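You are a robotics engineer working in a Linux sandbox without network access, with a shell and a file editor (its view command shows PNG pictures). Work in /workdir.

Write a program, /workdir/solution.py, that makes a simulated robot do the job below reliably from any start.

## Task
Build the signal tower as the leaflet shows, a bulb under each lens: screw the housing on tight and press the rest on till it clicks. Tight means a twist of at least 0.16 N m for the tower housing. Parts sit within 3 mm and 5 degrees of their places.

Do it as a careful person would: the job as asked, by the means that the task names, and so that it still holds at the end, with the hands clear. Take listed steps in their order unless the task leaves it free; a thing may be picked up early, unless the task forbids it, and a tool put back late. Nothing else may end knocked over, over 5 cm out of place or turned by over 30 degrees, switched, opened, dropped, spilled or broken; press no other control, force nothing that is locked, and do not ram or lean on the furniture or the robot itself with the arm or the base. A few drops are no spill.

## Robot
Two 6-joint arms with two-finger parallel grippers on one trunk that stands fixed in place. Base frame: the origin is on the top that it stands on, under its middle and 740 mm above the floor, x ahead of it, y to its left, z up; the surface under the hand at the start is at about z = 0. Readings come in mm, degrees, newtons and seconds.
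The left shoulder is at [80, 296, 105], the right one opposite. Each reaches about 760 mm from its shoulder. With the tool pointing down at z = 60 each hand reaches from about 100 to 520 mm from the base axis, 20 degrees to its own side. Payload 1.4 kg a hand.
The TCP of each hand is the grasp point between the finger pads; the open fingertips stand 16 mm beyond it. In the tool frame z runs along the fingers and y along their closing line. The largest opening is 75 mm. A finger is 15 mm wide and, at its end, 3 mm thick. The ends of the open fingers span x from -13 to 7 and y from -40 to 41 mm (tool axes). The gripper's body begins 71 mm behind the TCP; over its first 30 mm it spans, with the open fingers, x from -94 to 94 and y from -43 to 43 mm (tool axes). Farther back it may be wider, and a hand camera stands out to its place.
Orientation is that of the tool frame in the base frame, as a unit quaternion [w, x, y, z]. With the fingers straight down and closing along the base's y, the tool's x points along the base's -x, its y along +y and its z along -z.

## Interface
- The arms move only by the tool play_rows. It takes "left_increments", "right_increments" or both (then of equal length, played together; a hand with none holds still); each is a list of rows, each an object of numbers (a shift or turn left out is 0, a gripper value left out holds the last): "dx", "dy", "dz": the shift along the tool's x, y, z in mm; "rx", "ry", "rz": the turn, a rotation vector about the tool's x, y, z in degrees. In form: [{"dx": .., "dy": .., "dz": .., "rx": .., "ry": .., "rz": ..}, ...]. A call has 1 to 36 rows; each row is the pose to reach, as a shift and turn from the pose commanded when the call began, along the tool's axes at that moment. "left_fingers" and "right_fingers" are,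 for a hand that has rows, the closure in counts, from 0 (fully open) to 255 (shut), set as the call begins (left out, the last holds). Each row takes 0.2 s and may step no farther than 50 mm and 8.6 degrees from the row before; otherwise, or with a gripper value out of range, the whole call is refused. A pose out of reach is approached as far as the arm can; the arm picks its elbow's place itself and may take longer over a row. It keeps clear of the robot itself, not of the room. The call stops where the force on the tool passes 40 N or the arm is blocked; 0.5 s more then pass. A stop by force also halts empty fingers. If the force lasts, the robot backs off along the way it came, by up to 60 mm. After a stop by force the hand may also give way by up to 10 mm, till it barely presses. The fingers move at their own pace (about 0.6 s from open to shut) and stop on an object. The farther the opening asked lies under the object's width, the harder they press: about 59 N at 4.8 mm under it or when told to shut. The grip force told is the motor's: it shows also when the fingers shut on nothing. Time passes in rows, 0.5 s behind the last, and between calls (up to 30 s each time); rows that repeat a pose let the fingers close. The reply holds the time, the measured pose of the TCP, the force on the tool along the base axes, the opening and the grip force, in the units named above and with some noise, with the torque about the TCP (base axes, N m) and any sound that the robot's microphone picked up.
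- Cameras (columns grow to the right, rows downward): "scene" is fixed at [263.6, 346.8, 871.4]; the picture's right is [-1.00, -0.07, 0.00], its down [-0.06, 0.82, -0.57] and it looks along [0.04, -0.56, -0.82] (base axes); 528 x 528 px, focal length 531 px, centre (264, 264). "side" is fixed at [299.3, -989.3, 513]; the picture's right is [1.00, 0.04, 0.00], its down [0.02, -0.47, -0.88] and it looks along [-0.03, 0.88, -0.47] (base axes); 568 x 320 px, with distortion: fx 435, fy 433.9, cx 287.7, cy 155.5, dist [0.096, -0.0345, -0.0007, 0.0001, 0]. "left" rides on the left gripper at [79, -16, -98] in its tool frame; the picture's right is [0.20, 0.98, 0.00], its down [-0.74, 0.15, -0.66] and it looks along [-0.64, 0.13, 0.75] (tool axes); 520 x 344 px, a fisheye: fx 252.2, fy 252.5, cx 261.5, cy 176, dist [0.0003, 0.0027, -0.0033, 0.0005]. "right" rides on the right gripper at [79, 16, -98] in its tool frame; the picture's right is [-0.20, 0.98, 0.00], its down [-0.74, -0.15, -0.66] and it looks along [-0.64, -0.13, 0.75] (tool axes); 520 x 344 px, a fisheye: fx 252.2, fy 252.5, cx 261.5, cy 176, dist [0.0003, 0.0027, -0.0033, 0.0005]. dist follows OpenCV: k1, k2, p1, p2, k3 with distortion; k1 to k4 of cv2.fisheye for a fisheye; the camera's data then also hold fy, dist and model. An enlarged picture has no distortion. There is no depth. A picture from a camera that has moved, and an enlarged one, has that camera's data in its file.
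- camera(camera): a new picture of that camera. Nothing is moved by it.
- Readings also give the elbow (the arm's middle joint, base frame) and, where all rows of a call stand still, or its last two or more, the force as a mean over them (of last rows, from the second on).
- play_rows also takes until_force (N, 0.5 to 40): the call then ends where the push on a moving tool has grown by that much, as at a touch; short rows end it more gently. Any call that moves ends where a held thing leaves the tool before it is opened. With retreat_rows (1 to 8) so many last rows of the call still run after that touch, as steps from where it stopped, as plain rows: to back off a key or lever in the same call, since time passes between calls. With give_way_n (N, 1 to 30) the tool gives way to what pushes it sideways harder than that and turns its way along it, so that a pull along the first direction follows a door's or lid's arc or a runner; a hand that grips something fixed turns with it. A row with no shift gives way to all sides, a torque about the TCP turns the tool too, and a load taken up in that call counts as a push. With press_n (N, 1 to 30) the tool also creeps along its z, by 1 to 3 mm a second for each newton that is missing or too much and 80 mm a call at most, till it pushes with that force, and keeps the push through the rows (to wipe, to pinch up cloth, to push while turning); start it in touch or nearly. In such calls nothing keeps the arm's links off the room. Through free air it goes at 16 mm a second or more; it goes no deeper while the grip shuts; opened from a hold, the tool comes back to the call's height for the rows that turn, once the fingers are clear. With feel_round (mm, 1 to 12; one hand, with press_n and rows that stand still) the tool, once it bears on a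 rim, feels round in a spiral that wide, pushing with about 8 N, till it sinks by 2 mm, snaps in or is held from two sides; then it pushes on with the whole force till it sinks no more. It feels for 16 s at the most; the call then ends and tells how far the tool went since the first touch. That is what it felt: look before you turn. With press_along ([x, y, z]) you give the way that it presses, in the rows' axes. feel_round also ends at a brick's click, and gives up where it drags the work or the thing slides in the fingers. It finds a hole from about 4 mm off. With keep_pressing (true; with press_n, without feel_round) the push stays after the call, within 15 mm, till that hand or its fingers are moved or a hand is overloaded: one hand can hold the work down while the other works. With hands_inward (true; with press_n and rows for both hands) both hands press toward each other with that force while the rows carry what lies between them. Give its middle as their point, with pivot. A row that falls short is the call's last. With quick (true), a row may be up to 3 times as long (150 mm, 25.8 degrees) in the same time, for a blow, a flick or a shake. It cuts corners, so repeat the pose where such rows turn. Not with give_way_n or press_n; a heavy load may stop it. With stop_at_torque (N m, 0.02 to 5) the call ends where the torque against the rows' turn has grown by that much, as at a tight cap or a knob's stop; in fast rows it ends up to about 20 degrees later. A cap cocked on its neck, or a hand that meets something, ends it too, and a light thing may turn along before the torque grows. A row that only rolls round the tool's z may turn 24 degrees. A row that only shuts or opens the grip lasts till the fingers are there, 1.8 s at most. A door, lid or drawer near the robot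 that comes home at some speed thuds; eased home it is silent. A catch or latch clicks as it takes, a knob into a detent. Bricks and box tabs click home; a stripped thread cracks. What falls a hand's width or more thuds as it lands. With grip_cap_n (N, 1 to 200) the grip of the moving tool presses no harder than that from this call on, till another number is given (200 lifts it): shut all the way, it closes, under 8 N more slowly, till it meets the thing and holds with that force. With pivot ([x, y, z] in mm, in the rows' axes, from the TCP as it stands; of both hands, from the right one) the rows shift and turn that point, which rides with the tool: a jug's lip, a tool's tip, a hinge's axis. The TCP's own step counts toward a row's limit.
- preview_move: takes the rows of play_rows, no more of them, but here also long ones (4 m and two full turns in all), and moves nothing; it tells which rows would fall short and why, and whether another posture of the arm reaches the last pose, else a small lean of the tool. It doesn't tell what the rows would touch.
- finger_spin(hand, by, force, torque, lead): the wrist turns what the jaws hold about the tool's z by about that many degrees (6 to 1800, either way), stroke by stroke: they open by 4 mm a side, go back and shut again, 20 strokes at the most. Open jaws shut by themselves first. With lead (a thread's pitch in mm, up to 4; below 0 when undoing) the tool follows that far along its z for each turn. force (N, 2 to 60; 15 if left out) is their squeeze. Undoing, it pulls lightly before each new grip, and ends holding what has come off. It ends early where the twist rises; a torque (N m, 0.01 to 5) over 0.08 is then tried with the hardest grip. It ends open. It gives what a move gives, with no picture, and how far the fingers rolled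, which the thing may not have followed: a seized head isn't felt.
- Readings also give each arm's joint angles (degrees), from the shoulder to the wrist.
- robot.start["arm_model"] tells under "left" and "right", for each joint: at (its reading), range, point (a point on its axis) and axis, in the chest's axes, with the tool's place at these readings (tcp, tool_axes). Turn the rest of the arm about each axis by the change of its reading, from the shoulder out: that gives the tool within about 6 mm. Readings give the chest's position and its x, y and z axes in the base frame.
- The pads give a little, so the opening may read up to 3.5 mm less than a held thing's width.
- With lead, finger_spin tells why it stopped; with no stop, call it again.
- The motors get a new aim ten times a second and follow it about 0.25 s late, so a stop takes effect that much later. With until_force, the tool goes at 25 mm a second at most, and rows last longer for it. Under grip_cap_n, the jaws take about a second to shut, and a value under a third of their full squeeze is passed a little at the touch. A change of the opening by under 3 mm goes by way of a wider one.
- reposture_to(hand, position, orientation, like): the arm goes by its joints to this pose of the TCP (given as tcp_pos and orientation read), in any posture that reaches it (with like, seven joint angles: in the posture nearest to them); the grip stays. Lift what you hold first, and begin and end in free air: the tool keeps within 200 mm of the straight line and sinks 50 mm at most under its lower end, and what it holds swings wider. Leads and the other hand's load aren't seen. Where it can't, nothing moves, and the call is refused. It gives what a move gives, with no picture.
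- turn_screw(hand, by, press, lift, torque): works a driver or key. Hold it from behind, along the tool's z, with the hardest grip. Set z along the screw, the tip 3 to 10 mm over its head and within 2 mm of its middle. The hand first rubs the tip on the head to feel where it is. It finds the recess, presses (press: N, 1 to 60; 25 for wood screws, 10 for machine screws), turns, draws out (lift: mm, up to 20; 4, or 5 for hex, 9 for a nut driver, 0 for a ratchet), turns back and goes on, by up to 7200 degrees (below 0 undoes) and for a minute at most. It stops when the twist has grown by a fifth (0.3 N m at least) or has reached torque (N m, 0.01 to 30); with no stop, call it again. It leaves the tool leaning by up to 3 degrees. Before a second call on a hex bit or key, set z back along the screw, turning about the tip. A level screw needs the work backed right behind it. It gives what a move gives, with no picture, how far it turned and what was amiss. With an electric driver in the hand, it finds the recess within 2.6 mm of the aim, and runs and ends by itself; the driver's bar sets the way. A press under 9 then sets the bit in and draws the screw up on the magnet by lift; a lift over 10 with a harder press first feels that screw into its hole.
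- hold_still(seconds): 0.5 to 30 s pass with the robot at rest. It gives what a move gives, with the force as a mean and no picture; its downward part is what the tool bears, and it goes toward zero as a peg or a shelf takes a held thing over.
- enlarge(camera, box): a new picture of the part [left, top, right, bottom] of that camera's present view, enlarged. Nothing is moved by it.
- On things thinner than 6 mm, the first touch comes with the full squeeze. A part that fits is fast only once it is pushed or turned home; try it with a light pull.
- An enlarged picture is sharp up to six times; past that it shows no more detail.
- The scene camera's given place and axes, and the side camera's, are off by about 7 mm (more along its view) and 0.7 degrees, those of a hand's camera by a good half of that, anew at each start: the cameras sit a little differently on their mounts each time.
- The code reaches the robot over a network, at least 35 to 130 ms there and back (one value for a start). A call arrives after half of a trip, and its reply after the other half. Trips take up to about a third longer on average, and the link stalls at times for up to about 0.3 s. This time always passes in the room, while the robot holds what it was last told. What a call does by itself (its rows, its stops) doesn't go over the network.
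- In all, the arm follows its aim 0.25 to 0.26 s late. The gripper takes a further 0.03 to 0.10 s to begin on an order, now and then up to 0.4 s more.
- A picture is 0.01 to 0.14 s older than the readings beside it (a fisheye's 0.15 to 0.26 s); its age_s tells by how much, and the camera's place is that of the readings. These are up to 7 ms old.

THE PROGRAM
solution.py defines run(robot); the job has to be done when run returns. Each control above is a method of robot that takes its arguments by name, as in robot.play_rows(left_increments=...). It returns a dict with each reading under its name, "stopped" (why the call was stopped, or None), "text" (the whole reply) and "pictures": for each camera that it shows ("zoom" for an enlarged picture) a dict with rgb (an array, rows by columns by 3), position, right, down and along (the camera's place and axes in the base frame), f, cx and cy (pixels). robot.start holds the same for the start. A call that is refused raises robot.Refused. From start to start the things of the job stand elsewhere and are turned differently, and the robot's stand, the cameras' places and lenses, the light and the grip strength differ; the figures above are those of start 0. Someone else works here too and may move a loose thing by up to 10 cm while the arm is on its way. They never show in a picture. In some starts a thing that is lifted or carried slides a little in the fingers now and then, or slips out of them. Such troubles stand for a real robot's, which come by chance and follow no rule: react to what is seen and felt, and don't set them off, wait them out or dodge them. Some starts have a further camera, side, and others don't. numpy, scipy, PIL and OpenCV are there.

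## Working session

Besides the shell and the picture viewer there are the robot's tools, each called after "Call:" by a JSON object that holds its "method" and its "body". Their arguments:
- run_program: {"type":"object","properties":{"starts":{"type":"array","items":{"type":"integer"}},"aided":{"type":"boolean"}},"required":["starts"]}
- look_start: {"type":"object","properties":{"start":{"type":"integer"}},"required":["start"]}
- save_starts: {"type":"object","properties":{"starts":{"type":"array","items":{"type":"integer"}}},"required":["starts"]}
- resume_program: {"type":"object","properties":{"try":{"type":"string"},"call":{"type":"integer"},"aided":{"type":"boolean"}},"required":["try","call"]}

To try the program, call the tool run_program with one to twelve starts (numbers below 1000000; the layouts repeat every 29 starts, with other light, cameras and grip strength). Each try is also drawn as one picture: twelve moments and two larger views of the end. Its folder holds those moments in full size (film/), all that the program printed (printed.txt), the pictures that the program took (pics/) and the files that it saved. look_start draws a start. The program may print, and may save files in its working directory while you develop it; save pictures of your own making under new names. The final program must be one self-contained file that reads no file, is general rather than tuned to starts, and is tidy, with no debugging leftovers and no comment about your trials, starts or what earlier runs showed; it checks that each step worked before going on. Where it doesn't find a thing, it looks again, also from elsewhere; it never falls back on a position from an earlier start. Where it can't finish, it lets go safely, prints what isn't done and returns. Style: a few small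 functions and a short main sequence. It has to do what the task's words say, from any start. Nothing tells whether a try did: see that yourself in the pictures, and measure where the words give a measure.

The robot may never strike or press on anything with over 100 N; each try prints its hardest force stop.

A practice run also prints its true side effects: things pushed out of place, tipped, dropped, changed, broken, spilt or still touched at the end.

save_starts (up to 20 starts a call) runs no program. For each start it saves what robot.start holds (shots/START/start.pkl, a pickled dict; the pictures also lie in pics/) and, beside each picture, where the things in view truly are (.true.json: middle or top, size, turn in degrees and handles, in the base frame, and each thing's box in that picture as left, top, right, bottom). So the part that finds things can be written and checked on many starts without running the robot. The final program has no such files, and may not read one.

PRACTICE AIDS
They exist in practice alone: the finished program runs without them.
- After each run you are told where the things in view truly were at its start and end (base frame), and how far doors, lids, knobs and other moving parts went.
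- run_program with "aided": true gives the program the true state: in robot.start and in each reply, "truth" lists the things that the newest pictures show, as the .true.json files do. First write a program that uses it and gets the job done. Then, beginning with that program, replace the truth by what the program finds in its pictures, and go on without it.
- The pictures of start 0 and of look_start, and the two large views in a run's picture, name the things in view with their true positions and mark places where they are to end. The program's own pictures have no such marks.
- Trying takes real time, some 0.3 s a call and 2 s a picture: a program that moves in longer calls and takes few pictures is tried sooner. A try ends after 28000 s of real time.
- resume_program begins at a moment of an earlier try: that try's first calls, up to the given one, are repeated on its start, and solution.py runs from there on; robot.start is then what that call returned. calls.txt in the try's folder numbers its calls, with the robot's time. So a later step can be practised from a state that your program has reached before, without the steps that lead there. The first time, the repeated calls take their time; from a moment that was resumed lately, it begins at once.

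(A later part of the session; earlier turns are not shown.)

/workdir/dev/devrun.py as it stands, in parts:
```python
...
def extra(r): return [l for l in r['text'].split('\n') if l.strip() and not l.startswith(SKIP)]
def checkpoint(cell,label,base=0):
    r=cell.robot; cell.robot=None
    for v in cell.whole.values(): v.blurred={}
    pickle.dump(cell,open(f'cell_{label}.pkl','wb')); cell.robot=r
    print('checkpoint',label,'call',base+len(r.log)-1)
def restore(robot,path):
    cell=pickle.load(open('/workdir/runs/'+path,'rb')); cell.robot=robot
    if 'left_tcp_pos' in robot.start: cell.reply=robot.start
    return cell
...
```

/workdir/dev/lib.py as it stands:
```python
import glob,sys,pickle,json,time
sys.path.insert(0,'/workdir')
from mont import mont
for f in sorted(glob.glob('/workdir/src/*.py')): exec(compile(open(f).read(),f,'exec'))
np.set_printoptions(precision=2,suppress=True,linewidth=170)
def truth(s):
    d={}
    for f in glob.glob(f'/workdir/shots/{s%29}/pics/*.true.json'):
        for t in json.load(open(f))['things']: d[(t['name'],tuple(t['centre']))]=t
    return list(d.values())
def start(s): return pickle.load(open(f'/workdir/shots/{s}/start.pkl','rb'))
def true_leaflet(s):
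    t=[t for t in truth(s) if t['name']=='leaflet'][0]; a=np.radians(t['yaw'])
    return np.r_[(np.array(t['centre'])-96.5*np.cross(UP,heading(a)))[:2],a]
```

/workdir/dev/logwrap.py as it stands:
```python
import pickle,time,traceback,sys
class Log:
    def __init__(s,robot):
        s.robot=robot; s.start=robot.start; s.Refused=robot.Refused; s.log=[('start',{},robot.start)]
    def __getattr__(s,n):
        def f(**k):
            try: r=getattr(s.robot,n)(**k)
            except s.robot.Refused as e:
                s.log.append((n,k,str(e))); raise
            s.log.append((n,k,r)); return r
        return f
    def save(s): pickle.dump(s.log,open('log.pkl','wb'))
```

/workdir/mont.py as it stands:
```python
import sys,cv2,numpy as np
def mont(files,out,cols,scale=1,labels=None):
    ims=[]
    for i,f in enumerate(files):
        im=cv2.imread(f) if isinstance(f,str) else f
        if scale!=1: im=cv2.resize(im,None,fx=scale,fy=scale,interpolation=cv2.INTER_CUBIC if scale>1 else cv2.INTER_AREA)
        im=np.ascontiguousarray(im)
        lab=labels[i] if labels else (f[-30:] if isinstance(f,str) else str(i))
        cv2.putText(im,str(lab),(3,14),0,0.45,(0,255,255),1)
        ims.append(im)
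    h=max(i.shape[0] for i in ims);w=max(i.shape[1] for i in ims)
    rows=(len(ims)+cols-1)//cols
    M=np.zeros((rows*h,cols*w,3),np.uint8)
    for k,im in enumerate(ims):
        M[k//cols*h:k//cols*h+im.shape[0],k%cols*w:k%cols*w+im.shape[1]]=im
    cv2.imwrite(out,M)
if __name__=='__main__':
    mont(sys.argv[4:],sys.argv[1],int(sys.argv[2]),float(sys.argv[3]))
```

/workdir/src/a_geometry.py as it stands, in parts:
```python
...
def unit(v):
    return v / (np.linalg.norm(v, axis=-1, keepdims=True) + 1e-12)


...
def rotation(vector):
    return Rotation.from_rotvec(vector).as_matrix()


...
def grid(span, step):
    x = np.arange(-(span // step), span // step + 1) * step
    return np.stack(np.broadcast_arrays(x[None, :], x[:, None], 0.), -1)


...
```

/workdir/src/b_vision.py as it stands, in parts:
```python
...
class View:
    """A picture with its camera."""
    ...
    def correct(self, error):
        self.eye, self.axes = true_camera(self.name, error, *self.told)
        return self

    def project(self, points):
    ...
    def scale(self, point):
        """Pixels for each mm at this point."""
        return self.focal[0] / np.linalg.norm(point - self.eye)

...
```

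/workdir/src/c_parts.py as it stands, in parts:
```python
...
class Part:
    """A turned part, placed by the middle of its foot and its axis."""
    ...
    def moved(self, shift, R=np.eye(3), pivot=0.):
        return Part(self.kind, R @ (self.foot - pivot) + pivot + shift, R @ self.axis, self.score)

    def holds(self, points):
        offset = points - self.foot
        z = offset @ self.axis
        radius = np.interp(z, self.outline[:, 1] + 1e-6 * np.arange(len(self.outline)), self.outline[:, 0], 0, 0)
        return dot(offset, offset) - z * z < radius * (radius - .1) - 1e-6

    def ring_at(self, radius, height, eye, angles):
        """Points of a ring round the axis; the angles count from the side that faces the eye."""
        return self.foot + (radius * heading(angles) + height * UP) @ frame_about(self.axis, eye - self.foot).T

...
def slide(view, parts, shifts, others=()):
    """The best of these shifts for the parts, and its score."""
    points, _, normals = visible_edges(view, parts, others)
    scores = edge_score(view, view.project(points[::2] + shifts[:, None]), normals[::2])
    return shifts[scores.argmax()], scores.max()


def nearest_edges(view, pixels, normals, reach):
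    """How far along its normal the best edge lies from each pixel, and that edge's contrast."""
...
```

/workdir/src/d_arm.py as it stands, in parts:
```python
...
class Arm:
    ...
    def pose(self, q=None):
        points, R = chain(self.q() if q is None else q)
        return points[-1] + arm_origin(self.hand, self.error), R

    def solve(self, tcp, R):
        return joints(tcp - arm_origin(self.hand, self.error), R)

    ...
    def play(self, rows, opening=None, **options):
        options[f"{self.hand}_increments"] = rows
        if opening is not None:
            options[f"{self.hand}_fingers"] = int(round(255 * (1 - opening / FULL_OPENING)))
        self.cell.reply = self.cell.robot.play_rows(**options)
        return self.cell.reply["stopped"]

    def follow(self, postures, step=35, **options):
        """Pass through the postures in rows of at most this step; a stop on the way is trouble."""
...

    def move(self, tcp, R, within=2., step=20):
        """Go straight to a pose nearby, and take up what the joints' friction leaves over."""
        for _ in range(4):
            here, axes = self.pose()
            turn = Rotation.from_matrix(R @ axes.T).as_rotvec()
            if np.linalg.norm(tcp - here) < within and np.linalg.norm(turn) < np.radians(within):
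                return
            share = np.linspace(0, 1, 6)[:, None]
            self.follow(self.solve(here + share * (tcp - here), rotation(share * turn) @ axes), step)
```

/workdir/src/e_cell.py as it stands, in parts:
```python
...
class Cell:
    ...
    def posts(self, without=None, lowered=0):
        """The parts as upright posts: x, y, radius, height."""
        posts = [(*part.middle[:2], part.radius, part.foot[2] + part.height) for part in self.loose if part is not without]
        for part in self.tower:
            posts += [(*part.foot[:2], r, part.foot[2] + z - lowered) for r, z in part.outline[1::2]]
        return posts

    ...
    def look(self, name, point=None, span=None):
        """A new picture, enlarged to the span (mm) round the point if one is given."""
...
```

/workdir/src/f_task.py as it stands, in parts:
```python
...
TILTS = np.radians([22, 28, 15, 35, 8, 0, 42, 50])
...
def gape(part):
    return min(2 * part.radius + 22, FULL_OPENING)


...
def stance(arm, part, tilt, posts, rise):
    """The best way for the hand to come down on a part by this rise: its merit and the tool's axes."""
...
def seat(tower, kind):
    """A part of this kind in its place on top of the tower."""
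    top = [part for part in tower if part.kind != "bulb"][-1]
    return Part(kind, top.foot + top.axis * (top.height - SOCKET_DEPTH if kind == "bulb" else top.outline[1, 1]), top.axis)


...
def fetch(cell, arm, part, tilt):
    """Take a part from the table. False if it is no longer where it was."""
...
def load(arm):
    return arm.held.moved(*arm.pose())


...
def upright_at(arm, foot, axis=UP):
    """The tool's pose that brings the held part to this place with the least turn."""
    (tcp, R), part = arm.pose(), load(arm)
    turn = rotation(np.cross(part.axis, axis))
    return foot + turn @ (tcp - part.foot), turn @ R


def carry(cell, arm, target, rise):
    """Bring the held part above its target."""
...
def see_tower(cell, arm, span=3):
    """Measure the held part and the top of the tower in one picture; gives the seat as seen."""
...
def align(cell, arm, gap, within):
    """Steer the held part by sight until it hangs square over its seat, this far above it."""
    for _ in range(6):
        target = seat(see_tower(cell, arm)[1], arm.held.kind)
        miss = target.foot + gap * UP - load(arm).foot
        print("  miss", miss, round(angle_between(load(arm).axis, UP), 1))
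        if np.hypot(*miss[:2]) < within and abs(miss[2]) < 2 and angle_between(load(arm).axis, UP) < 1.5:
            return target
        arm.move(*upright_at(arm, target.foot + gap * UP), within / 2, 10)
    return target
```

View /workdir/v/a.png

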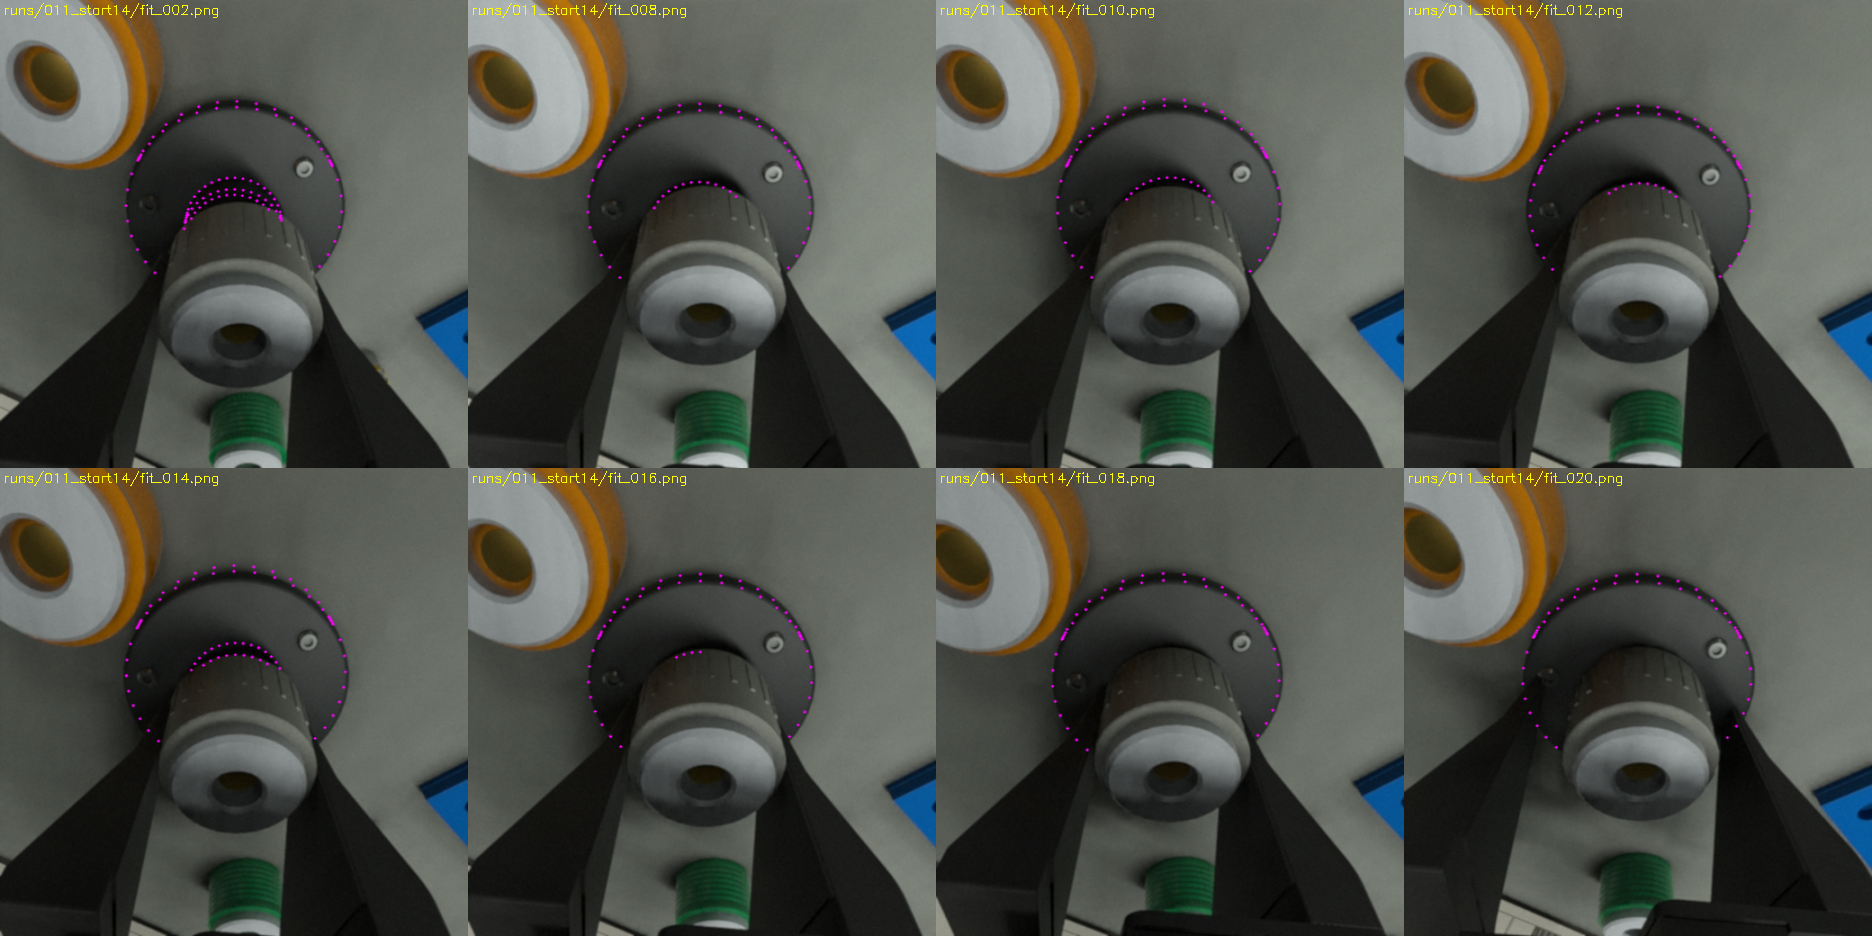

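```bash
cd /workdir/dev; cat > t15.py <<'E'
from lib import *
L=pickle.load(open(sys.argv[1],'rb')); h=sys.argv[2]
prev=None
for i,(n,k,r) in enumerate(L):
    if isinstance(r,dict) and h+'_tcp_pos' in r:
        p=np.array(r[h+'_tcp_pos']); R=Rotation.from_quat(np.roll(r[h+'_orientation'],-1)).as_matrix(); q=np.array(r[h+'_joint angles'])
        if n=='play_rows' and prev is not None and h+'_increments' in k:
            row=k[h+'_increments'][-1]; d=prev[1]@[row.get(a,0) for a in('dx','dy','dz')]; w=prev[1]@[row.get(a,0) for a in('rx','ry','rz')]
            print(i,len(k[h+'_increments']),'cmd',d.round(1),w.round(1),'got',(p-prev[0]).round(1),Rotation.from_matrix(R@prev[1].T).as_rotvec(degrees=True).round(1),'dq',np.delete(q-prev[2],2).round(1),r[h+'_force'])
        prev=p,R,q
    else: print(i,n)
E
python3 t15.py ../runs/011_start14/log.pkl left
```

```text
1 10 cmd [105.8 -32.4 -20.3] [ 1.3 -0.  30.2] got [105.6 -30.9 -19.2] [ 1.2  0.1 30.1] dq [ -4.3  24.5 -23.8  -1.3   0.   25.8] [0.7, -0.7, -0.6]
2 enlarge
3 3 cmd [-0.9 -2.1 -4.4] [ 0.6  0.3 -0. ] got [-1.2 -2.4 -4.4] [0.7 0.4 0.1] dq [ 0.6  0.5  0.3 -0.4  0.5  0.8] [-0.7, 0.1, -0.6]
4 enlarge
5 enlarge
6 3 cmd [ -0.4   0.8 -10. ] [ 0.1 -0.  -0. ] got [ 0.4  0.6 -8.6] [-0.  -0.1  0.1] dq [-0.1  0.5  1.4 -1.8  0.   0. ] [0.0, 0.2, -0.4]
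7 3 cmd [-0.8  0.2 -1.4] [ 0.1  0.1 -0.1] got [-1.1  0.  -2.3] [ 0.   0.1 -0. ] dq [ 0.   0.   0.5 -0.5  0.   0. ] [1.0, 0.5, -0.6]
8 3 cmd [0.3 0.2 0.9] [ 0.1 -0.  -0.1] got [0. 0. 0.] [0. 0. 0.] dq [0.  0.  0.1 0.  0.  0. ] [1.1, -0.6, 0.2]
9 3 cmd [0.3 0.2 0.9] [ 0.1 -0.  -0.1] got [0.1 0.1 0.4] [ 0.1 -0.  -0.2] dq [ 0.1  0.  -0.1  0.1  0.2 -0.1] [-0.1, 0.6, -0.1]
10 enlarge
11 3 cmd [ 0.3 -1.6  0.6] [-0.1  0.   0. ] got [ 1.2 -0.8  0.8] [-0.  -0.2 -0.1] dq [ 0.1  0.  -0.4  0.  -0.1  0. ] [0.2, -0.2, -1.2]
12 3 cmd [-0.9 -0.8 -0.2] [-0.1  0.2  0.1] got [-1.3 -0.7 -0.7] [ 0.   0.2 -0.1] dq [0.2 0.  0.3 0.  0.  0.1] [0.8, 0.2, -0.8]
13 3 cmd [ 0.4 -0.1  0.5] [-0.1  0.   0.2] got [0.2 0.3 0. ] [0.  0.  0.3] dq [-0.1  0.   0.   0.   0.   0.1] [-0.3, 0.1, -1.8]
14 3 cmd [ 0.2 -0.4  0.5] [-0.1  0.  -0.1] got [ 0.  -0.5  0.1] [0. 0. 0.] dq [ 0.1  0.  -0.1  0.1  0.   0.1] [-0.7, -0.2, -0.9]
15 enlarge
16 3 cmd [-1.   0.4 -0.6] [-0.2 -0.1  0. ] got [-0.3  0.6  0.2] [-0.2  0.   0. ] dq [-0.3 -0.1  0.2 -0.1 -0.3 -0.1] [1.7, -0.2, -0.5]
17 3 cmd [-0.7 -0.2 -0.8] [-0.  -0.1  0. ] got [-1.   0.  -0.6] [ 0.   0.1 -0. ] dq [0.1 0.  0.2 0.  0.  0. ] [1.0, 0.7, -0.9]
18 3 cmd [ 0.3 -0.2 -0.2] [-0.  -0.2  0. ] got [-0.1 -0.3 -0.4] [0. 0. 0.] dq [ 0.1  0.   0.1 -0.1  0.   0. ] [0.9, 0.3, -0.8]
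19 3 cmd [0.4 0.1 0.2] [-0.  -0.2  0. ] got [-0.3  0.2  0.4] [-0.  -0.3  0. ] dq [-0.1 -0.4  0.3 -0.3  0.1  0. ] [1.6, 0.1, -1.2]
20 enlarge
21 3 cmd [1.9 1.4 0.3] [ 0.  0. -0.] got [2.  0.5 1.1] [-0.1 -0.2  0.1] dq [-0.1  0.1 -0.4  0.   0.   0. ] [-0.6, -0.2, -0.5]
22 3 cmd [-0.1  0.9 -0.8] [ 0.1  0.2 -0.1] got [ 0.4  0.4 -0.4] [0.  0.  0.1] dq [-0.1  0.   0.  -0.1  0.   0. ] [-0.4, 0.2, -0.5]
23 3 cmd [-0.5  0.5 -0.4] [ 0.1  0.2 -0.2] got [ 0.4  0.4 -1. ] [ 0.1  0.2 -0.3] dq [ 0.   0.4 -0.2  0.2  0.  -0.3] [0.1, -0.6, 0.4]
24 3 cmd [-0.9  0.1  0.6] [0.  0.  0.1] got [-0.3 -0.1  0.2] [ 0.   0.1 -0. ] dq [0.  0.  0.  0.1 0.  0. ] [0.0, -0.5, -1.7]
25 enlarge
26 3 cmd [-1.5  0.1 -2.5] [ 0.1  0.1 -0. ] got [-1.9  0.3 -1.6] [ 0.   0.2 -0. ] dq [ 0.   0.   0.5 -0.2  0.   0. ] [0.5, -0.6, -0.4]
27 3 cmd [ 0.4 -0.2 -0.9] [ 0.1 -0.1 -0. ] got [ 0.  -0.1 -0.8] [0. 0. 0.] dq [ 0.   0.   0.1 -0.2  0.   0. ] [-0.4, -0.1, 0.3]
28 3 cmd [ 0.4 -0.1 -0.1] [ 0.1 -0.1 -0. ] got [ 0.8 -0.3  0.2] [ 0.2 -0.2 -0.1] dq [ 0.2  0.1 -0.2  0.   0.2  0.1] [-0.9, 0.0, -1.0]
29 3 cmd [-0.4  0.2 -0.3] [-0.1  0.1  0.1] got [-1.1  0.3 -0.9] [ 0.   0.2 -0. ] dq [ 0.  -0.1  0.4 -0.2  0.   0. ] [0.5, -0.2, -0.4]
30 enlarge
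31 3 cmd [ 1.7 -1.6  3.7] [-0.3 -0.1  0. ] got [ 2.2 -1.6  2.8] [-0.4 -0.2  0. ] dq [ 0.   0.1 -0.8  0.5 -0.3  0. ] [0.7, -0.8, 0.1]
32 3 cmd [-0.5 -0.   0.9] [0.1 0.2 0. ] got [-0.6  0.4  0.8] [0.  0.  0.1] dq [-0.1 -0.1 -0.1  0.2  0.   0. ] [0.4, 0.4, -0.2]
33 3 cmd [ 0.1 -0.4  0.1] [ 0.1  0.2 -0.1] got [0.  0.3 0.9] [ 0.1  0.2 -0. ] dq [ 0.   0.1 -0.3  0.4  0.   0. ] [-0.9, 0.3, -0.9]
34 3 cmd [ 0.1 -0.7 -0.8] [-0.1 -0.1 -0.1] got [ 0.2 -0.6  0. ] [-0.  -0.1 -0.1] dq [0.1 0.  0.  0.  0.  0. ] [-0.2, 0.3, 0.0]
35 10 cmd [0. 0. 0.] [0. 0. 0.] got [ -0.1  -0.1 -13.1] [ 0.8  0.6 -1.1] dq [ 0.6  1.6  1.  -1.8  0.9 -0.4] [2.1, 0.7, 6.5]
36 enlarge
38 enlarge
```

```bash
cd /workdir; cat > solution.py <<'E'
import sys; sys.path.insert(0,'/workdir/dev')
from devrun import *
def rep(cell,arm,what):
    r=cell.reply; print(what,r['t'],arm.pose()[0],np.degrees(arm.q()),r[arm.hand+'_force'],r[arm.hand+'_ft_torque'],r[arm.hand+'_opening'],r['stopped'],extra(r))
    if 'truth' in r: print([t for t in r['truth'] if 'hous' in t['name']])
def run(robot):
    robot=Log(robot); cell=restore(robot,'011_start14/cell_on.pkl'); arm=cell.arms[0]
    try:
        rep(cell,arm,'start')
        for i in range(3):
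            cell.reply=robot.finger_spin(hand='left',by=360,lead=2,torque=.25,force=20); rep(cell,arm,'spin')
            top=see_tower(cell,arm)[1]; print(load(arm).foot-seat(top,'housing').foot)
            print([t for t in robot.log[-1][2]['truth'] if 'hous' in t['name']])
            if 'twist' in cell.reply['text']: break
        checkpoint(cell,'spun',62)
    finally: robot.save()
E
```

```text
(no output)
```

Call:
{"method": "resume_program", "body": {"try": "011_start14", "call": 62, "aided": true}}

```text
start 14: the program ran to its end; ended at 245 s after 2 calls; force stops 0; side effects: none; picture: runs/012_start14/film.png
truly, at the start (base frame, mm): tower housing middle [249.0, 247.0, 21.0], turned -4.0 degrees; led bulb middle [610.0, 313.0, 13.0], turned -157.0 degrees; lens middle [207.0, 48.0, 21.0], turned 125.0 degrees; led bulb middle [445.0, 291.0, 13.0], turned 76.0 degrees; lens middle [503.0, 223.0, 21.0], turned -176.0 degrees; led bulb middle [370.0, 498.0, 13.0], turned -165.0 degrees; lens middle [296.0, 162.0, 21.0], turned 82.0 degrees; led bulb middle [608.0, 258.0, 13.0], turned -22.0 degrees; lens middle [694.0, 341.0, 21.0], turned 160.0 degrees; buzzer middle [264.0, 366.0, 16.0], turned 177.0 degrees; tower cap middle [639.0, 413.0, 10.0], turned -175.0 degrees; leaflet middle [590.0, 37.0, 133.0], turned -138.0 degrees
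truly, at the end (base frame, mm): tower housing middle [354.0, 212.0, 29.0], turned 30.0 degrees; led bulb middle [610.0, 313.0, 13.0], turned -157.0 degrees; lens middle [207.0, 48.0, 21.0], turned 125.0 degrees; led bulb middle [445.0, 291.0, 13.0], turned 76.0 degrees; lens middle [503.0, 223.0, 21.0], turned -176.0 degrees; led bulb middle [370.0, 498.0, 13.0], turned -165.0 degrees; lens middle [296.0, 159.0, 21.0], turned 83.0 degrees; led bulb middle [608.0, 258.0, 13.0], turned -22.0 degrees; lens middle [694.0, 341.0, 21.0], turned 160.0 degrees; buzzer middle [264.0, 366.0, 16.0], turned 177.0 degrees; tower cap middle [639.0, 413.0, 10.0], turned -175.0 degrees; leaflet middle [590.0, 37.0, 133.0], turned -138.0 degrees
start 186.5 [356.69 213.08  25.99] [-14.54  23.31  85.83  71.17   0.    -7.52] [-0.4, -1.1, -0.7] [0.05, 0.0, 0.03] 75.0 None ['fingers rolled: 360.0', 'strokes: 4']
[{'name': 'tower housing', 'centre': [354.0, 212.0, 31.0], 'size': [50.0, 50.0, 41.0], 'yaw': 29.0, 'tilt': 0, 'foot_top_z': [10.0, 51.0]}]
spin 245.2 [353.35 213.03  26.4 ] [-14.51  22.37  87.03  70.72   0.32 -10.14] [1.4, -0.8, -0.3] [0.0, -0.01, -0.04] 75.0 the twist at the wrist rose to the torque asked for ['fingers rolled: 312.0', 'strokes: 5', 'stopped: the twist at the wrist rose to the torque asked for']
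[{'name': 'tower housing', 'centre': [354.0, 212.0, 29.0], 'size': [50.0, 50.0, 41.0], 'yaw': 30.0, 'tilt': 0, 'foot_top_z': [8.0, 49.0]}]
  held [-1.53  0.26 15.14] [-0.01 -0.   -1.  ] 0.75 75.0
  tower [-0.98  0.46  0.74] [ 0. -0.  1.] 0.77
[-0.6  -0.32  2.51]
[{'name': 'tower housing', 'centre': [354.0, 212.0, 29.0], 'size': [50.0, 50.0, 41.0], 'yaw': 30.0, 'tilt': 0, 'foot_top_z': [8.0, 49.0]}]
checkpoint spun call 64
```

```bash
cd /workdir; cat > solution.py <<'E'
import sys; sys.path.insert(0,'/workdir/dev')
from devrun import *
def rep(cell,arm,what):
    r=cell.reply; print(what,r['t'],arm.pose()[0],np.degrees(arm.q())[5],r[arm.hand+'_ft_torque'],r['stopped'],extra(r))
def run(robot):
    robot=Log(robot); cell=restore(robot,'012_start14/cell_spun.pkl'); arm=cell.arms[0]
    try:
        for tq in (.25,.35,.5,.7,1.,1.5):
            cell.reply=robot.finger_spin(hand='left',by=90,lead=2,torque=tq,force=20); rep(cell,arm,tq)
            cell.look('left')
            print([(t['yaw'],t['centre']) for t in robot.log[-1][2]['truth'] if 'hous' in t['name']])
            if 'crack' in cell.reply['text']: break
    finally: robot.save()
E
```

```text
(no output)
```

Call:
{"method": "resume_program", "body": {"try": "012_start14", "call": 63, "aided": true}}

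```text
start 14: the program ran to its end; ended at 372 s after 12 calls; force stops 0; side effects: none; picture: runs/013_start14/film.png
truly, at the start (base frame, mm): tower housing middle [249.0, 247.0, 21.0], turned -4.0 degrees; led bulb middle [610.0, 313.0, 13.0], turned -157.0 degrees; lens middle [207.0, 48.0, 21.0], turned 125.0 degrees; led bulb middle [445.0, 291.0, 13.0], turned 76.0 degrees; lens middle [503.0, 223.0, 21.0], turned -176.0 degrees; led bulb middle [370.0, 498.0, 13.0], turned -165.0 degrees; lens middle [296.0, 162.0, 21.0], turned 82.0 degrees; led bulb middle [608.0, 258.0, 13.0], turned -22.0 degrees; lens middle [694.0, 341.0, 21.0], turned 160.0 degrees; buzzer middle [264.0, 366.0, 16.0], turned 177.0 degrees; tower cap middle [639.0, 413.0, 10.0], turned -175.0 degrees; leaflet middle [590.0, 37.0, 133.0], turned -138.0 degrees
truly, at the end (base frame, mm): tower housing middle [354.0, 212.0, 29.0], turned 26.0 degrees; led bulb middle [610.0, 313.0, 13.0], turned -157.0 degrees; lens middle [207.0, 48.0, 21.0], turned 125.0 degrees; led bulb middle [445.0, 291.0, 13.0], turned 76.0 degrees; lens middle [503.0, 223.0, 21.0], turned -176.0 degrees; led bulb middle [370.0, 498.0, 13.0], turned -165.0 degrees; lens middle [298.0, 154.0, 21.0], turned 87.0 degrees; led bulb middle [608.0, 258.0, 13.0], turned -22.0 degrees; lens middle [694.0, 341.0, 21.0], turned 160.0 degrees; buzzer middle [264.0, 366.0, 16.0], turned 177.0 degrees; tower cap middle [639.0, 413.0, 10.0], turned -175.0 degrees; leaflet middle [590.0, 37.0, 133.0], turned -138.0 degrees
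0.25 259.7 [353.25 213.29  26.57] -6.613193803617692 [-0.01, -0.01, -0.03] the twist at the wrist rose to the torque asked for ['fingers rolled: 0.0', 'strokes: 2', 'stopped: the twist at the wrist rose to the torque asked for']
[(27.0, [354.0, 212.0, 29.0])]
0.35 274.6 [353.48 214.49  26.56] 0.7803918950034162 [-0.04, 0.03, -0.03] the twist at the wrist rose to the torque asked for ['fingers rolled: 4.0', 'strokes: 2', 'stopped: the twist at the wrist rose to the torque asked for']
[(28.0, [354.0, 212.0, 29.0])]
0.5 285.2 [356.39 211.16  28.58] 81.56300765916212 [0.0, -0.01, 0.01] None ['fingers rolled: 90.0', 'strokes: 2']
[(26.0, [354.0, 212.0, 29.0])]
0.7 324.4 [353.89 213.07  26.68] 48.63956389172572 [0.0, -0.02, 0.0] None ['fingers rolled: 90.0', 'strokes: 2']
[(26.0, [354.0, 212.0, 29.0])]
1.0 341.6 [356.45 213.33  26.68] 74.57278825859692 [0.02, 0.03, 0.01] None ['fingers rolled: 90.0', 'strokes: 2']
[(26.0, [354.0, 212.0, 29.0])]
1.5 372.0 [355.81 211.69  27.09] 42.757413007003734 [0.02, 0.03, 0.06] None ['fingers rolled: 90.0', 'strokes: 2']
[(26.0, [354.0, 212.0, 29.0])]
```

```bash
cd /workdir; python3 - <<'E'
p='/workdir/src/f_task.py'; s=open(p).read()
s=s.replace("arm.move(*upright_at(arm, target.foot + gap * UP), within / 2, 10)","arm.shift(*upright_at(arm, target.foot + gap * UP), 8)")
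open(p,'w').write(s)
p='/workdir/src/d_arm.py'; s=open(p).read()
s=s[:s.index("    def move(self")]+'''    def shift(self, tcp, R, step=20, **options):
        """Go straight to a pose nearby."""
        here, axes = self.pose()
        turn = Rotation.from_matrix(R @ axes.T).as_rotvec()
        share = np.linspace(0, 1, 6)[:, None]
        self.follow(self.solve(here + share * (tcp - here), rotation(share * turn) @ axes), step, **options)

    def move(self, tcp, R, within=2., step=20):
        """Shift, and take up what the joints' friction leaves over."""
        for _ in range(3):
            here, axes = self.pose()
            if np.linalg.norm(tcp - here) > within or np.linalg.norm(R - axes) > .03:
                self.shift(tcp, R, step)
'''
open(p,'w').write(s)
E
cat > solution.py <<'E'
import sys; sys.path.insert(0,'/workdir/dev')
from devrun import *
def rep(cell,arm,what):
    r=cell.reply; print(what,r['t'],arm.pose()[0],r[arm.hand+'_force'],r[arm.hand+'_opening'],r['stopped'],extra(r))
def tru(robot,near):
    for n,k,r in robot.log[::-1]:
        if n in('enlarge','camera'):
            print('  truth',[(t['name'][-4:],t['foot_top_z'],t['tilt']) for t in r['truth'] if np.hypot(*(np.array(t['centre'][:2])-near[:2]))<30]); return
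def run(robot):
    robot=Log(robot); cell=restore(robot,'012_start14/cell_spun.pkl'); arm=cell.arms[0]
    try:
        cell.tower.append(seat(cell.tower,'housing')); arm.held=None
        tcp,R=arm.pose(); arm.shift(tcp+50*UP,R)
        for kind in ('bulb','blue'):
            opts=[(stance(arm,p,TILTS[0],cell.posts(p),56)[0],i) for i,p in enumerate(cell.loose) if p.kind==kind]
            part=cell.loose[max(opts)[1]]; print(kind,part.foot,opts)
            fetch(cell,arm,part,TILTS[0])
            carry(cell,arm,seat(cell.tower,kind),35)
            if kind!='bulb': align(cell,arm,30,2.5)
            t=align(cell,arm,14 if kind=='bulb' else 11,1.2)
            checkpoint(cell,'over'+kind,63)
            rep(cell,arm,'before')
            along=[float(x) for x in -UP@arm.pose()[1]]
            for n,o in ((4,{}),(8,{}),(14,{})):
                arm.play([{}]*8,press_n=n,press_along=along,**o); rep(cell,arm,n)
                top=see_tower(cell,arm)[1]; print(load(arm).foot-seat(top,kind).foot); tru(robot,t.foot)
            checkpoint(cell,'on'+kind,63)
            arm.play([{}]*3,opening=gape(arm.held)); arm.held=None
            cell.tower.append(seat(cell.tower,kind))
            tcp,R=arm.pose(); arm.shift(tcp+45*UP,R)
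            cell.look('left',cell.tower[-1].middle,60); tru(robot,t.foot)
    finally: robot.save()
E
```

```text
(no output)
```

Call:
{"method": "resume_program", "body": {"try": "012_start14", "call": 63, "aided": true}}

```text
start 14: the program crashed; ended at 282 s after 28 calls; force stops 0; side effects: none; picture: runs/014_start14/film.png
truly, at the start (base frame, mm): tower housing middle [249.0, 247.0, 21.0], turned -4.0 degrees; led bulb middle [610.0, 313.0, 13.0], turned -157.0 degrees; lens middle [207.0, 48.0, 21.0], turned 125.0 degrees; led bulb middle [445.0, 291.0, 13.0], turned 76.0 degrees; lens middle [503.0, 223.0, 21.0], turned -176.0 degrees; led bulb middle [370.0, 498.0, 13.0], turned -165.0 degrees; lens middle [296.0, 162.0, 21.0], turned 82.0 degrees; led bulb middle [608.0, 258.0, 13.0], turned -22.0 degrees; lens middle [694.0, 341.0, 21.0], turned 160.0 degrees; buzzer middle [264.0, 366.0, 16.0], turned 177.0 degrees; tower cap middle [639.0, 413.0, 10.0], turned -175.0 degrees; leaflet middle [590.0, 37.0, 133.0], turned -138.0 degrees
truly, at the end (base frame, mm): tower housing middle [354.0, 212.0, 29.0], turned 30.0 degrees; led bulb middle [610.0, 313.0, 13.0], turned -157.0 degrees; lens middle [207.0, 48.0, 21.0], turned 125.0 degrees; led bulb middle [445.0, 291.0, 13.0], turned 76.0 degrees; lens middle [503.0, 223.0, 21.0], turned -176.0 degrees; led bulb middle [354.0, 212.0, 56.0], turned 145.0 degrees; lens middle [296.0, 159.0, 21.0], turned 83.0 degrees; led bulb middle [608.0, 258.0, 13.0], turned -22.0 degrees; lens middle [694.0, 341.0, 21.0], turned 160.0 degrees; buzzer middle [264.0, 366.0, 16.0], turned 177.0 degrees; tower cap middle [639.0, 413.0, 10.0], turned -175.0 degrees; leaflet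 middle [590.0, 37.0, 133.0], turned -138.0 degrees
bulb [372.73 500.49   0.  ] [(np.float64(-1.8947046116505417), 6), (-inf, 7), (np.float64(-1.9034244575946186), 8), (-inf, 9)]
  at grip [-2.37 -1.22  2.59] [ 0.02 -0.02  1.  ] 0.54295427 [ 0.77 -0.46 -0.13]
  opening 15.4 52.7
  held [ 7.02 -0.92 22.57] [-0.35  0.02 -0.94] 0.62 15.4
  held [ 5.98 -0.09 24.14] [-0.35 -0.01 -0.94] 0.66 15.4
  tower [-1.47 -0.02  2.65] [ 0.01 -0.    1.  ] 0.75
  miss [ -2.63   0.1  -20.69] 1.6
  held [ 6.58 -0.42 22.98] [-0.35 -0.01 -0.94] 0.62 15.4
  tower [-1.02 -0.05  2.08] [ 0. -0.  1.] 0.73
  miss [ 1.5  -1.51 -2.04] 0.4
  held [ 6.66 -0.78 22.99] [-0.36 -0.01 -0.93] 0.64 15.4
  tower [-1.21 -0.56  2.3 ] [ 0. -0.  1.] 0.75
  miss [ 0.32 -0.63  0.67] 0.5
checkpoint overbulb call 80
before 268.1 [353.38 214.65  78.48] [-0.6, 0.9, 0.1] 15.4 None []
4 270.5 [354.01 213.83  67.82] [-0.8, 1.3, 9.0] 15.4 None ['heard: snap']
  held [ 6.82 -0.42 22.93] [-0.35 -0.02 -0.94] 0.67 15.4
  tower [-1.86 -0.32  1.55] [ 0.01 -0.01  1.  ] 0.73
[0.71 0.06 3.43]
  truth [('sing', [8.0, 49.0], 0), ('bulb', [42.0, 69.0], 1)]
8 273.0 [353.81 213.4   67.83] [-0.4, 0.7, 10.5] 15.4 None []
  held [ 6.12 -0.32 23.94] [-0.36 -0.02 -0.93] 0.69 15.4
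  tower [-1.13 -1.28  1.17] [ 0.01 -0.    1.  ] 0.68
[1.01 0.06 3.11]
  truth [('sing', [8.0, 49.0], 0), ('bulb', [42.0, 69.0], 1)]
14 275.4 [353.51 213.3   67.25] [-3.3, 1.2, 13.2] 15.4 None []
  held [ 6.71 -0.08 22.93] [-0.35 -0.02 -0.94] 0.69 15.4
  tower [-3.19 -0.91  1.45] [ 0.02 -0.    1.  ] 0.74
[1.48 0.11 3.  ]
  truth [('sing', [8.0, 49.0], 0), ('bulb', [42.0, 69.0], 1)]
checkpoint onbulb call 86
  truth [('sing', [8.0, 49.0], 0), ('bulb', [43.0, 69.0], 0)]
blue [210.38  46.3    0.  ] [(np.float64(-2.148500124079834), 3)]
Traceback (most recent call last):
  File "solution.py", line 18, in run
    carry(cell,arm,seat(cell.tower,kind),35)
    ~~~~~^^^^^^^^^^^^^^^^^^^^^^^^^^^^^^^^^^^
  File "/workdir/src/f_task.py", line 173, in carry
    tilt = np.arccos(-arm.held.axis[2])
                      ^^^^^^^^^^^^^
AttributeError: 'NoneType' object has no attribute 'axis'
```

```bash
cd /workdir; ls runs/014_start14/fit*| tr '\n' ' '; python3 mont.py v/a.png 4 0.9 runs/014_start14/fit_0{01,07,08,14}.png $(ls runs/014_start14/pics/*zoom.png | tail -4)
```

```text
runs/014_start14/fit_001.png runs/014_start14/fit_002.png runs/014_start14/fit_003.png runs/014_start14/fit_004.png runs/014_start14/fit_005.png runs/014_start14/fit_006.png runs/014_start14/fit_007.png runs/014_start14/fit_008.png runs/014_start14/fit_009.png runs/014_start14/fit_010.png runs/014_start14/fit_011.png runs/014_start14/fit_012.png runs/014_start14/fit_013.png runs/014_start14/fit_014.png 
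```

View /workdir/v/a.png

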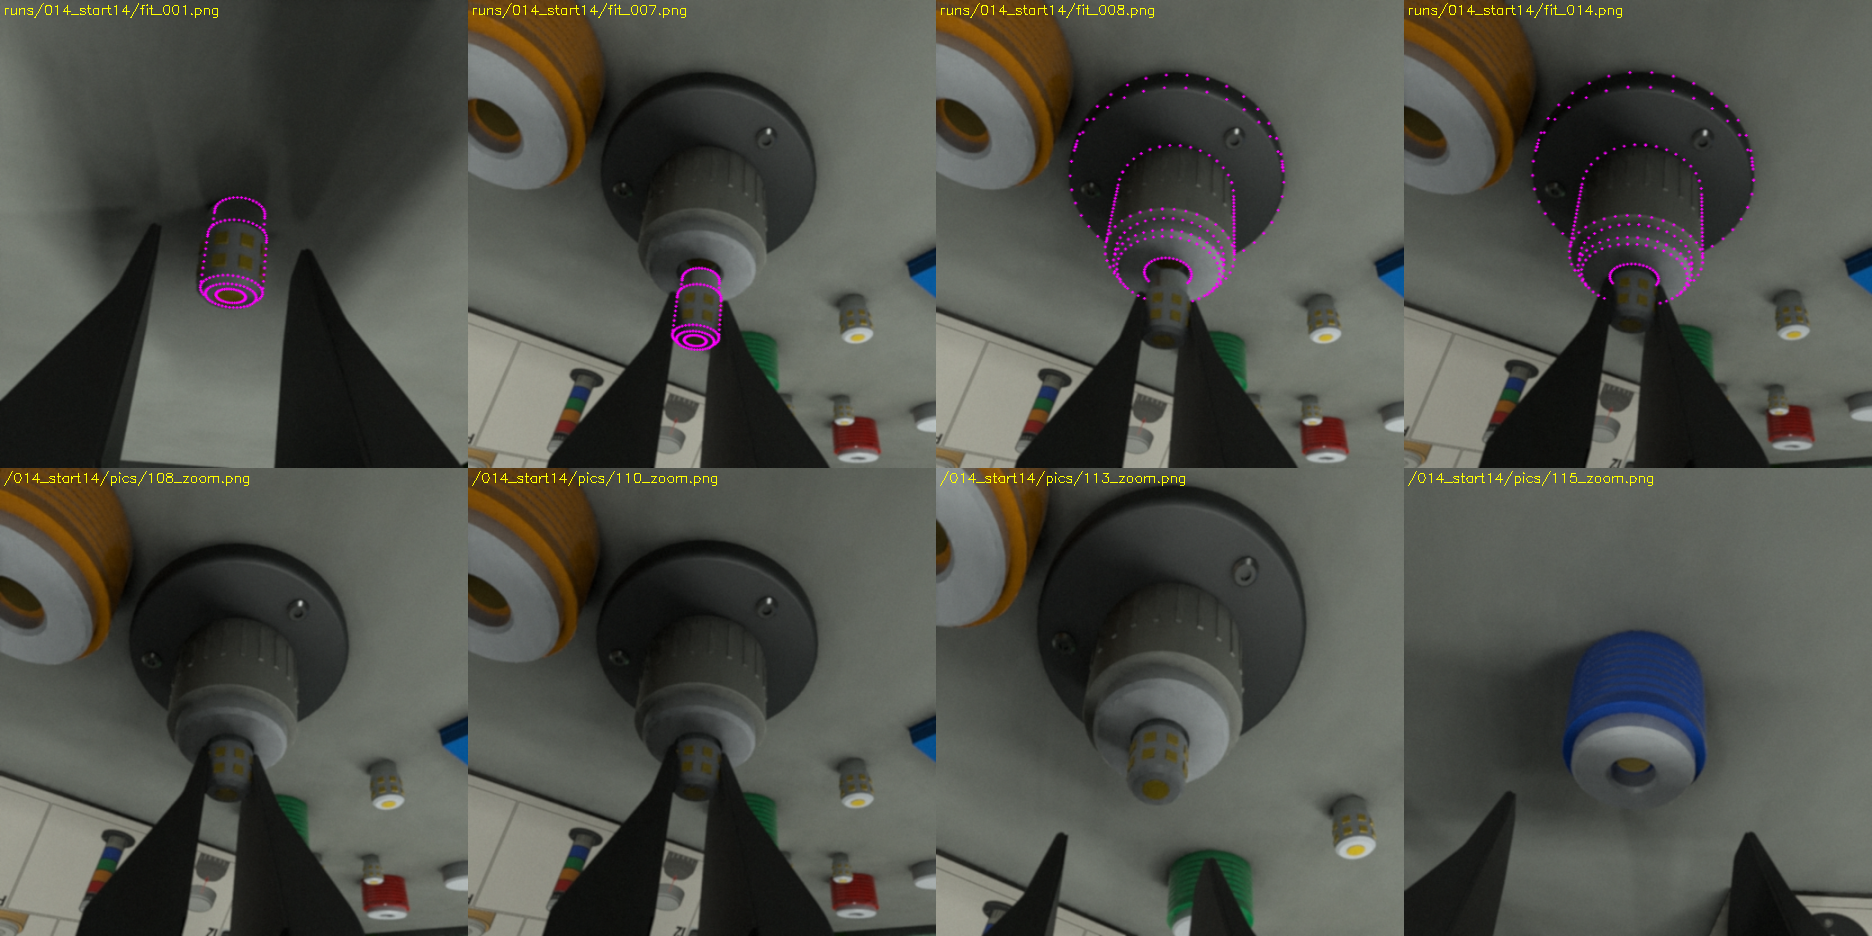

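```bash
cd /workdir/dev; cat > t16.py <<'E'
from lib import *
def load_(p):
    d=json.load(open(p+'.json')); d['rgb']=cv2.imread(p+'.png')[...,::-1]; return d
T=truth(14); print({t['name']:t['size'] for t in T})
K={'tower housing':'housing','led bulb':'bulb','tower cap':'cap','buzzer':'buzzer','lens':'blue'}
parts=[Part(K[t['name']],[*t['centre'][:2],0]) for t in T if t['name'] in K]+[Part('base',(354,212,0))]
V=[View('scene' if i<=12 else 'side',load_(f'/workdir/runs/007_start14/pics/{i:03}_zoom')) for i in range(1,25)]
err={'scene':np.zeros(6),'side':np.zeros(6)}
obs=[]
for v in V:
    for p in parts:
        u=v.project(p.middle)
        if (u>70).all() and (u<v.size-70).all():
            sh,sc=slide(v,[p],grid(24,1.5).reshape(-1,3),[o for o in parts if o is not p] and ())
            q,sc=fit(v,[p.moved(sh)],(20,20,.1),.05)
            if sc>.55: obs.append((v,p,v.project(q[0].middle)))
for n in err:
    O=[o for o in obs if o[0].name==n]
    r=least_squares(lambda e: np.concatenate([(v.correct(e*FIXED_SPREAD).project(p.middle)-u)/v.scale(p.middle)/.4 for v,p,u in O]+[e]),np.zeros(6),loss='soft_l1')
    err[n]=r.x*FIXED_SPREAD; print(n,len(O),err[n],np.std(r.fun[:-6])*.4)
for v in V: v.correct(err[v.name])
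def ringfit(items,label):
    p0=items[0][1]
    rings=[*p0.outline]+([(p0.ring,p0.height)] if p0.ring else [])
    print(label,len(items))
    for r,z in rings:
        A=[];d=[];g=[]
        for v,p in items:
            ang=np.linspace(0,2*np.pi,73)[1:]
            P=p.ring_at(r,z,v.eye,ang); Tn=p.ring_at(1,0,v.eye,ang+np.pi/2)-p.foot; Rd=p.ring_at(1,0,v.eye,ang)-p.foot
            ok=~p.holds(P[:,None]+unit(v.eye-P)[:,None]*np.linspace(.8,9,14)[:,None]**2).any(1)
            P,Tn,Rd=P[ok],Tn[ok],Rd[ok]; u=v.project(P); n=unit(v.project(P+.1*Tn)-u)[:,::-1]*[-1,1]; s=v.scale(p.middle)
            m,c=nearest_edges(v,u,n,1.0*s)
            A.append(np.c_[dot(v.project(P+.1*Rd)-u,n),dot(v.project(P+.1*p.axis)-u,n)]*10/s); d.append(m/s); g.append(c)
        A=np.vstack(A);d=np.concatenate(d);g=np.concatenate(g); w0=g/(g+.05); w=w0
        for _ in range(8):
            x=np.linalg.solve((A.T*w)@A+np.eye(2)*.5,(A.T*w)@d); w=w0/(1+((d-A@x)/.2)**2)**2
        print(f'   ({r},{z}) dr {x[0]:.2f} dz {x[1]:.2f} support {w.mean():.2f} contrast {np.median(g):.2f}')
    for (r,lo),(r1,hi) in zip(p0.outline,p0.outline[1:]):
        if r==r1:
            d=[];g=[]
            for v,p in items:
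                away=np.linalg.norm(np.cross(v.eye-p.foot,p.axis)); ang=np.arccos(r/away)*np.array([-1,1])
                for z in np.arange(lo+1,hi-.5,1):
                    P=p.ring_at(r,z,v.eye,ang); Rd=p.ring_at(1,0,v.eye,ang)-p.foot; u=v.project(P); n=unit(v.project(P+.1*Rd)-u); s=v.scale(p.middle)
                    m,c=nearest_edges(v,u,n,1.*s); d+=list(m/s); g+=list(c)
            d=np.array(d);g=np.array(g); print(f'   flank {r} {lo}-{hi} dr {np.median(d[g>.03]):.2f} iqr {np.ptp(np.percentile(d[g>.03],[25,75])):.2f} contrast {np.median(g):.2f}')
if __name__=='__main__':
  for kind in ('housing','blue','bulb','buzzer','cap','base'):
    ringfit([(v,fit(v,[p],(.4,.4,.01),.01)[0][0]) for v,p,u in obs if p.kind==kind],kind)
E
python3 t16.py
```

```text
{'tower housing': [50.0, 50.0, 41.0], 'led bulb': [17.0, 17.0, 26.0], 'lens': [50.0, 50.0, 41.0], 'buzzer': [50.0, 50.0, 31.0], 'tower cap': [50.0, 50.0, 19.0], 'leaflet': [420.0, 193.0, 265.0]}
scene 15 [-0.92  0.81 16.29  0.    0.01  0.  ] 0.3043725596164455
side 28 [ 4.5 -0.3  3.8  0.  -0.  -0. ] 0.4540153106837461
housing 4
   (25.0,0.0) dr -0.11 dz 0.01 support 0.54 contrast 0.44
   (25.0,34.0) dr -0.10 dz -0.64 support 0.49 contrast 0.55
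   (21.0,34.0) dr -0.01 dz -0.01 support 0.66 contrast 0.50
   (21.0,39.5) dr -0.04 dz -0.18 support 0.60 contrast 0.65
   (19.5,41.0) dr 0.03 dz 0.02 support 0.48 contrast 0.20
   (9,41.0) dr -0.19 dz -0.04 support 0.38 contrast 0.37
   flank 25.0 0.0-34.0 dr 0.18 iqr 0.71 contrast 0.49
   flank 21.0 34.0-39.5 dr -0.01 iqr 0.31 contrast 0.36
blue 16
   (25.0,0.0) dr -0.22 dz 0.20 support 0.38 contrast 0.44
   (25.0,34.0) dr -0.22 dz -0.68 support 0.33 contrast 0.59
   (21.0,34.0) dr 0.13 dz -0.01 support 0.58 contrast 0.61
   (21.0,39.5) dr 0.02 dz -0.10 support 0.59 contrast 0.65
   (19.5,41.0) dr 0.04 dz 0.07 support 0.41 contrast 0.20
   (9,41.0) dr 0.00 dz 0.09 support 0.44 contrast 0.38
   flank 25.0 0.0-34.0 dr -0.39 iqr 0.59 contrast 0.28
   flank 21.0 34.0-39.5 dr 0.06 iqr 0.20 contrast 1.00
bulb 14
   (7.0,0.0) dr 0.16 dz -0.59 support 0.20 contrast 0.20Traceback (most recent call last):
  File "/workdir/dev/t16.py", line 50, in <module>
    ringfit([(v,fit(v,[p],(.4,.4,.01),.01)[0][0]) for v,p,u in obs if p.kind==kind],kind)
    ~~~~~~~^^^^^^^^^^^^^^^^^^^^^^^^^^^^^^^^^^^^^^^^^^^^^^^^^^^^^^^^^^^^^^^^^^^^^^^^^^^^^^
  File "/workdir/dev/t16.py", line 33, in ringfit
    m,c=nearest_edges(v,u,n,1.0*s)
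        ~~~~~~~~~~~~~^^^^^^^^^^^^^
  File "/workdir/src/c_parts.py", line 85, in nearest_edges
    contrast = view.contrast(pixels[:, None] + normals[:, None] * steps[:, None], normals[:, None])
  File "/workdir/src/b_vision.py", line 53, in contrast
    return np.linalg.norm(self.colours(pixels + step, blur) - self.colours(pixels - step, blur), axis=-1)
                          ~~~~~~~~~~~~^^^^^^^^^^^^^^^^^^^^^
  File "/workdir/src/b_vision.py", line 49, in colours
    return np.concatenate(found).reshape(*pixels.shape[:-1], 3)
           ~~~~~~~~~~~~~~^^^^^^^
ValueError: need at least one array to concatenate
```

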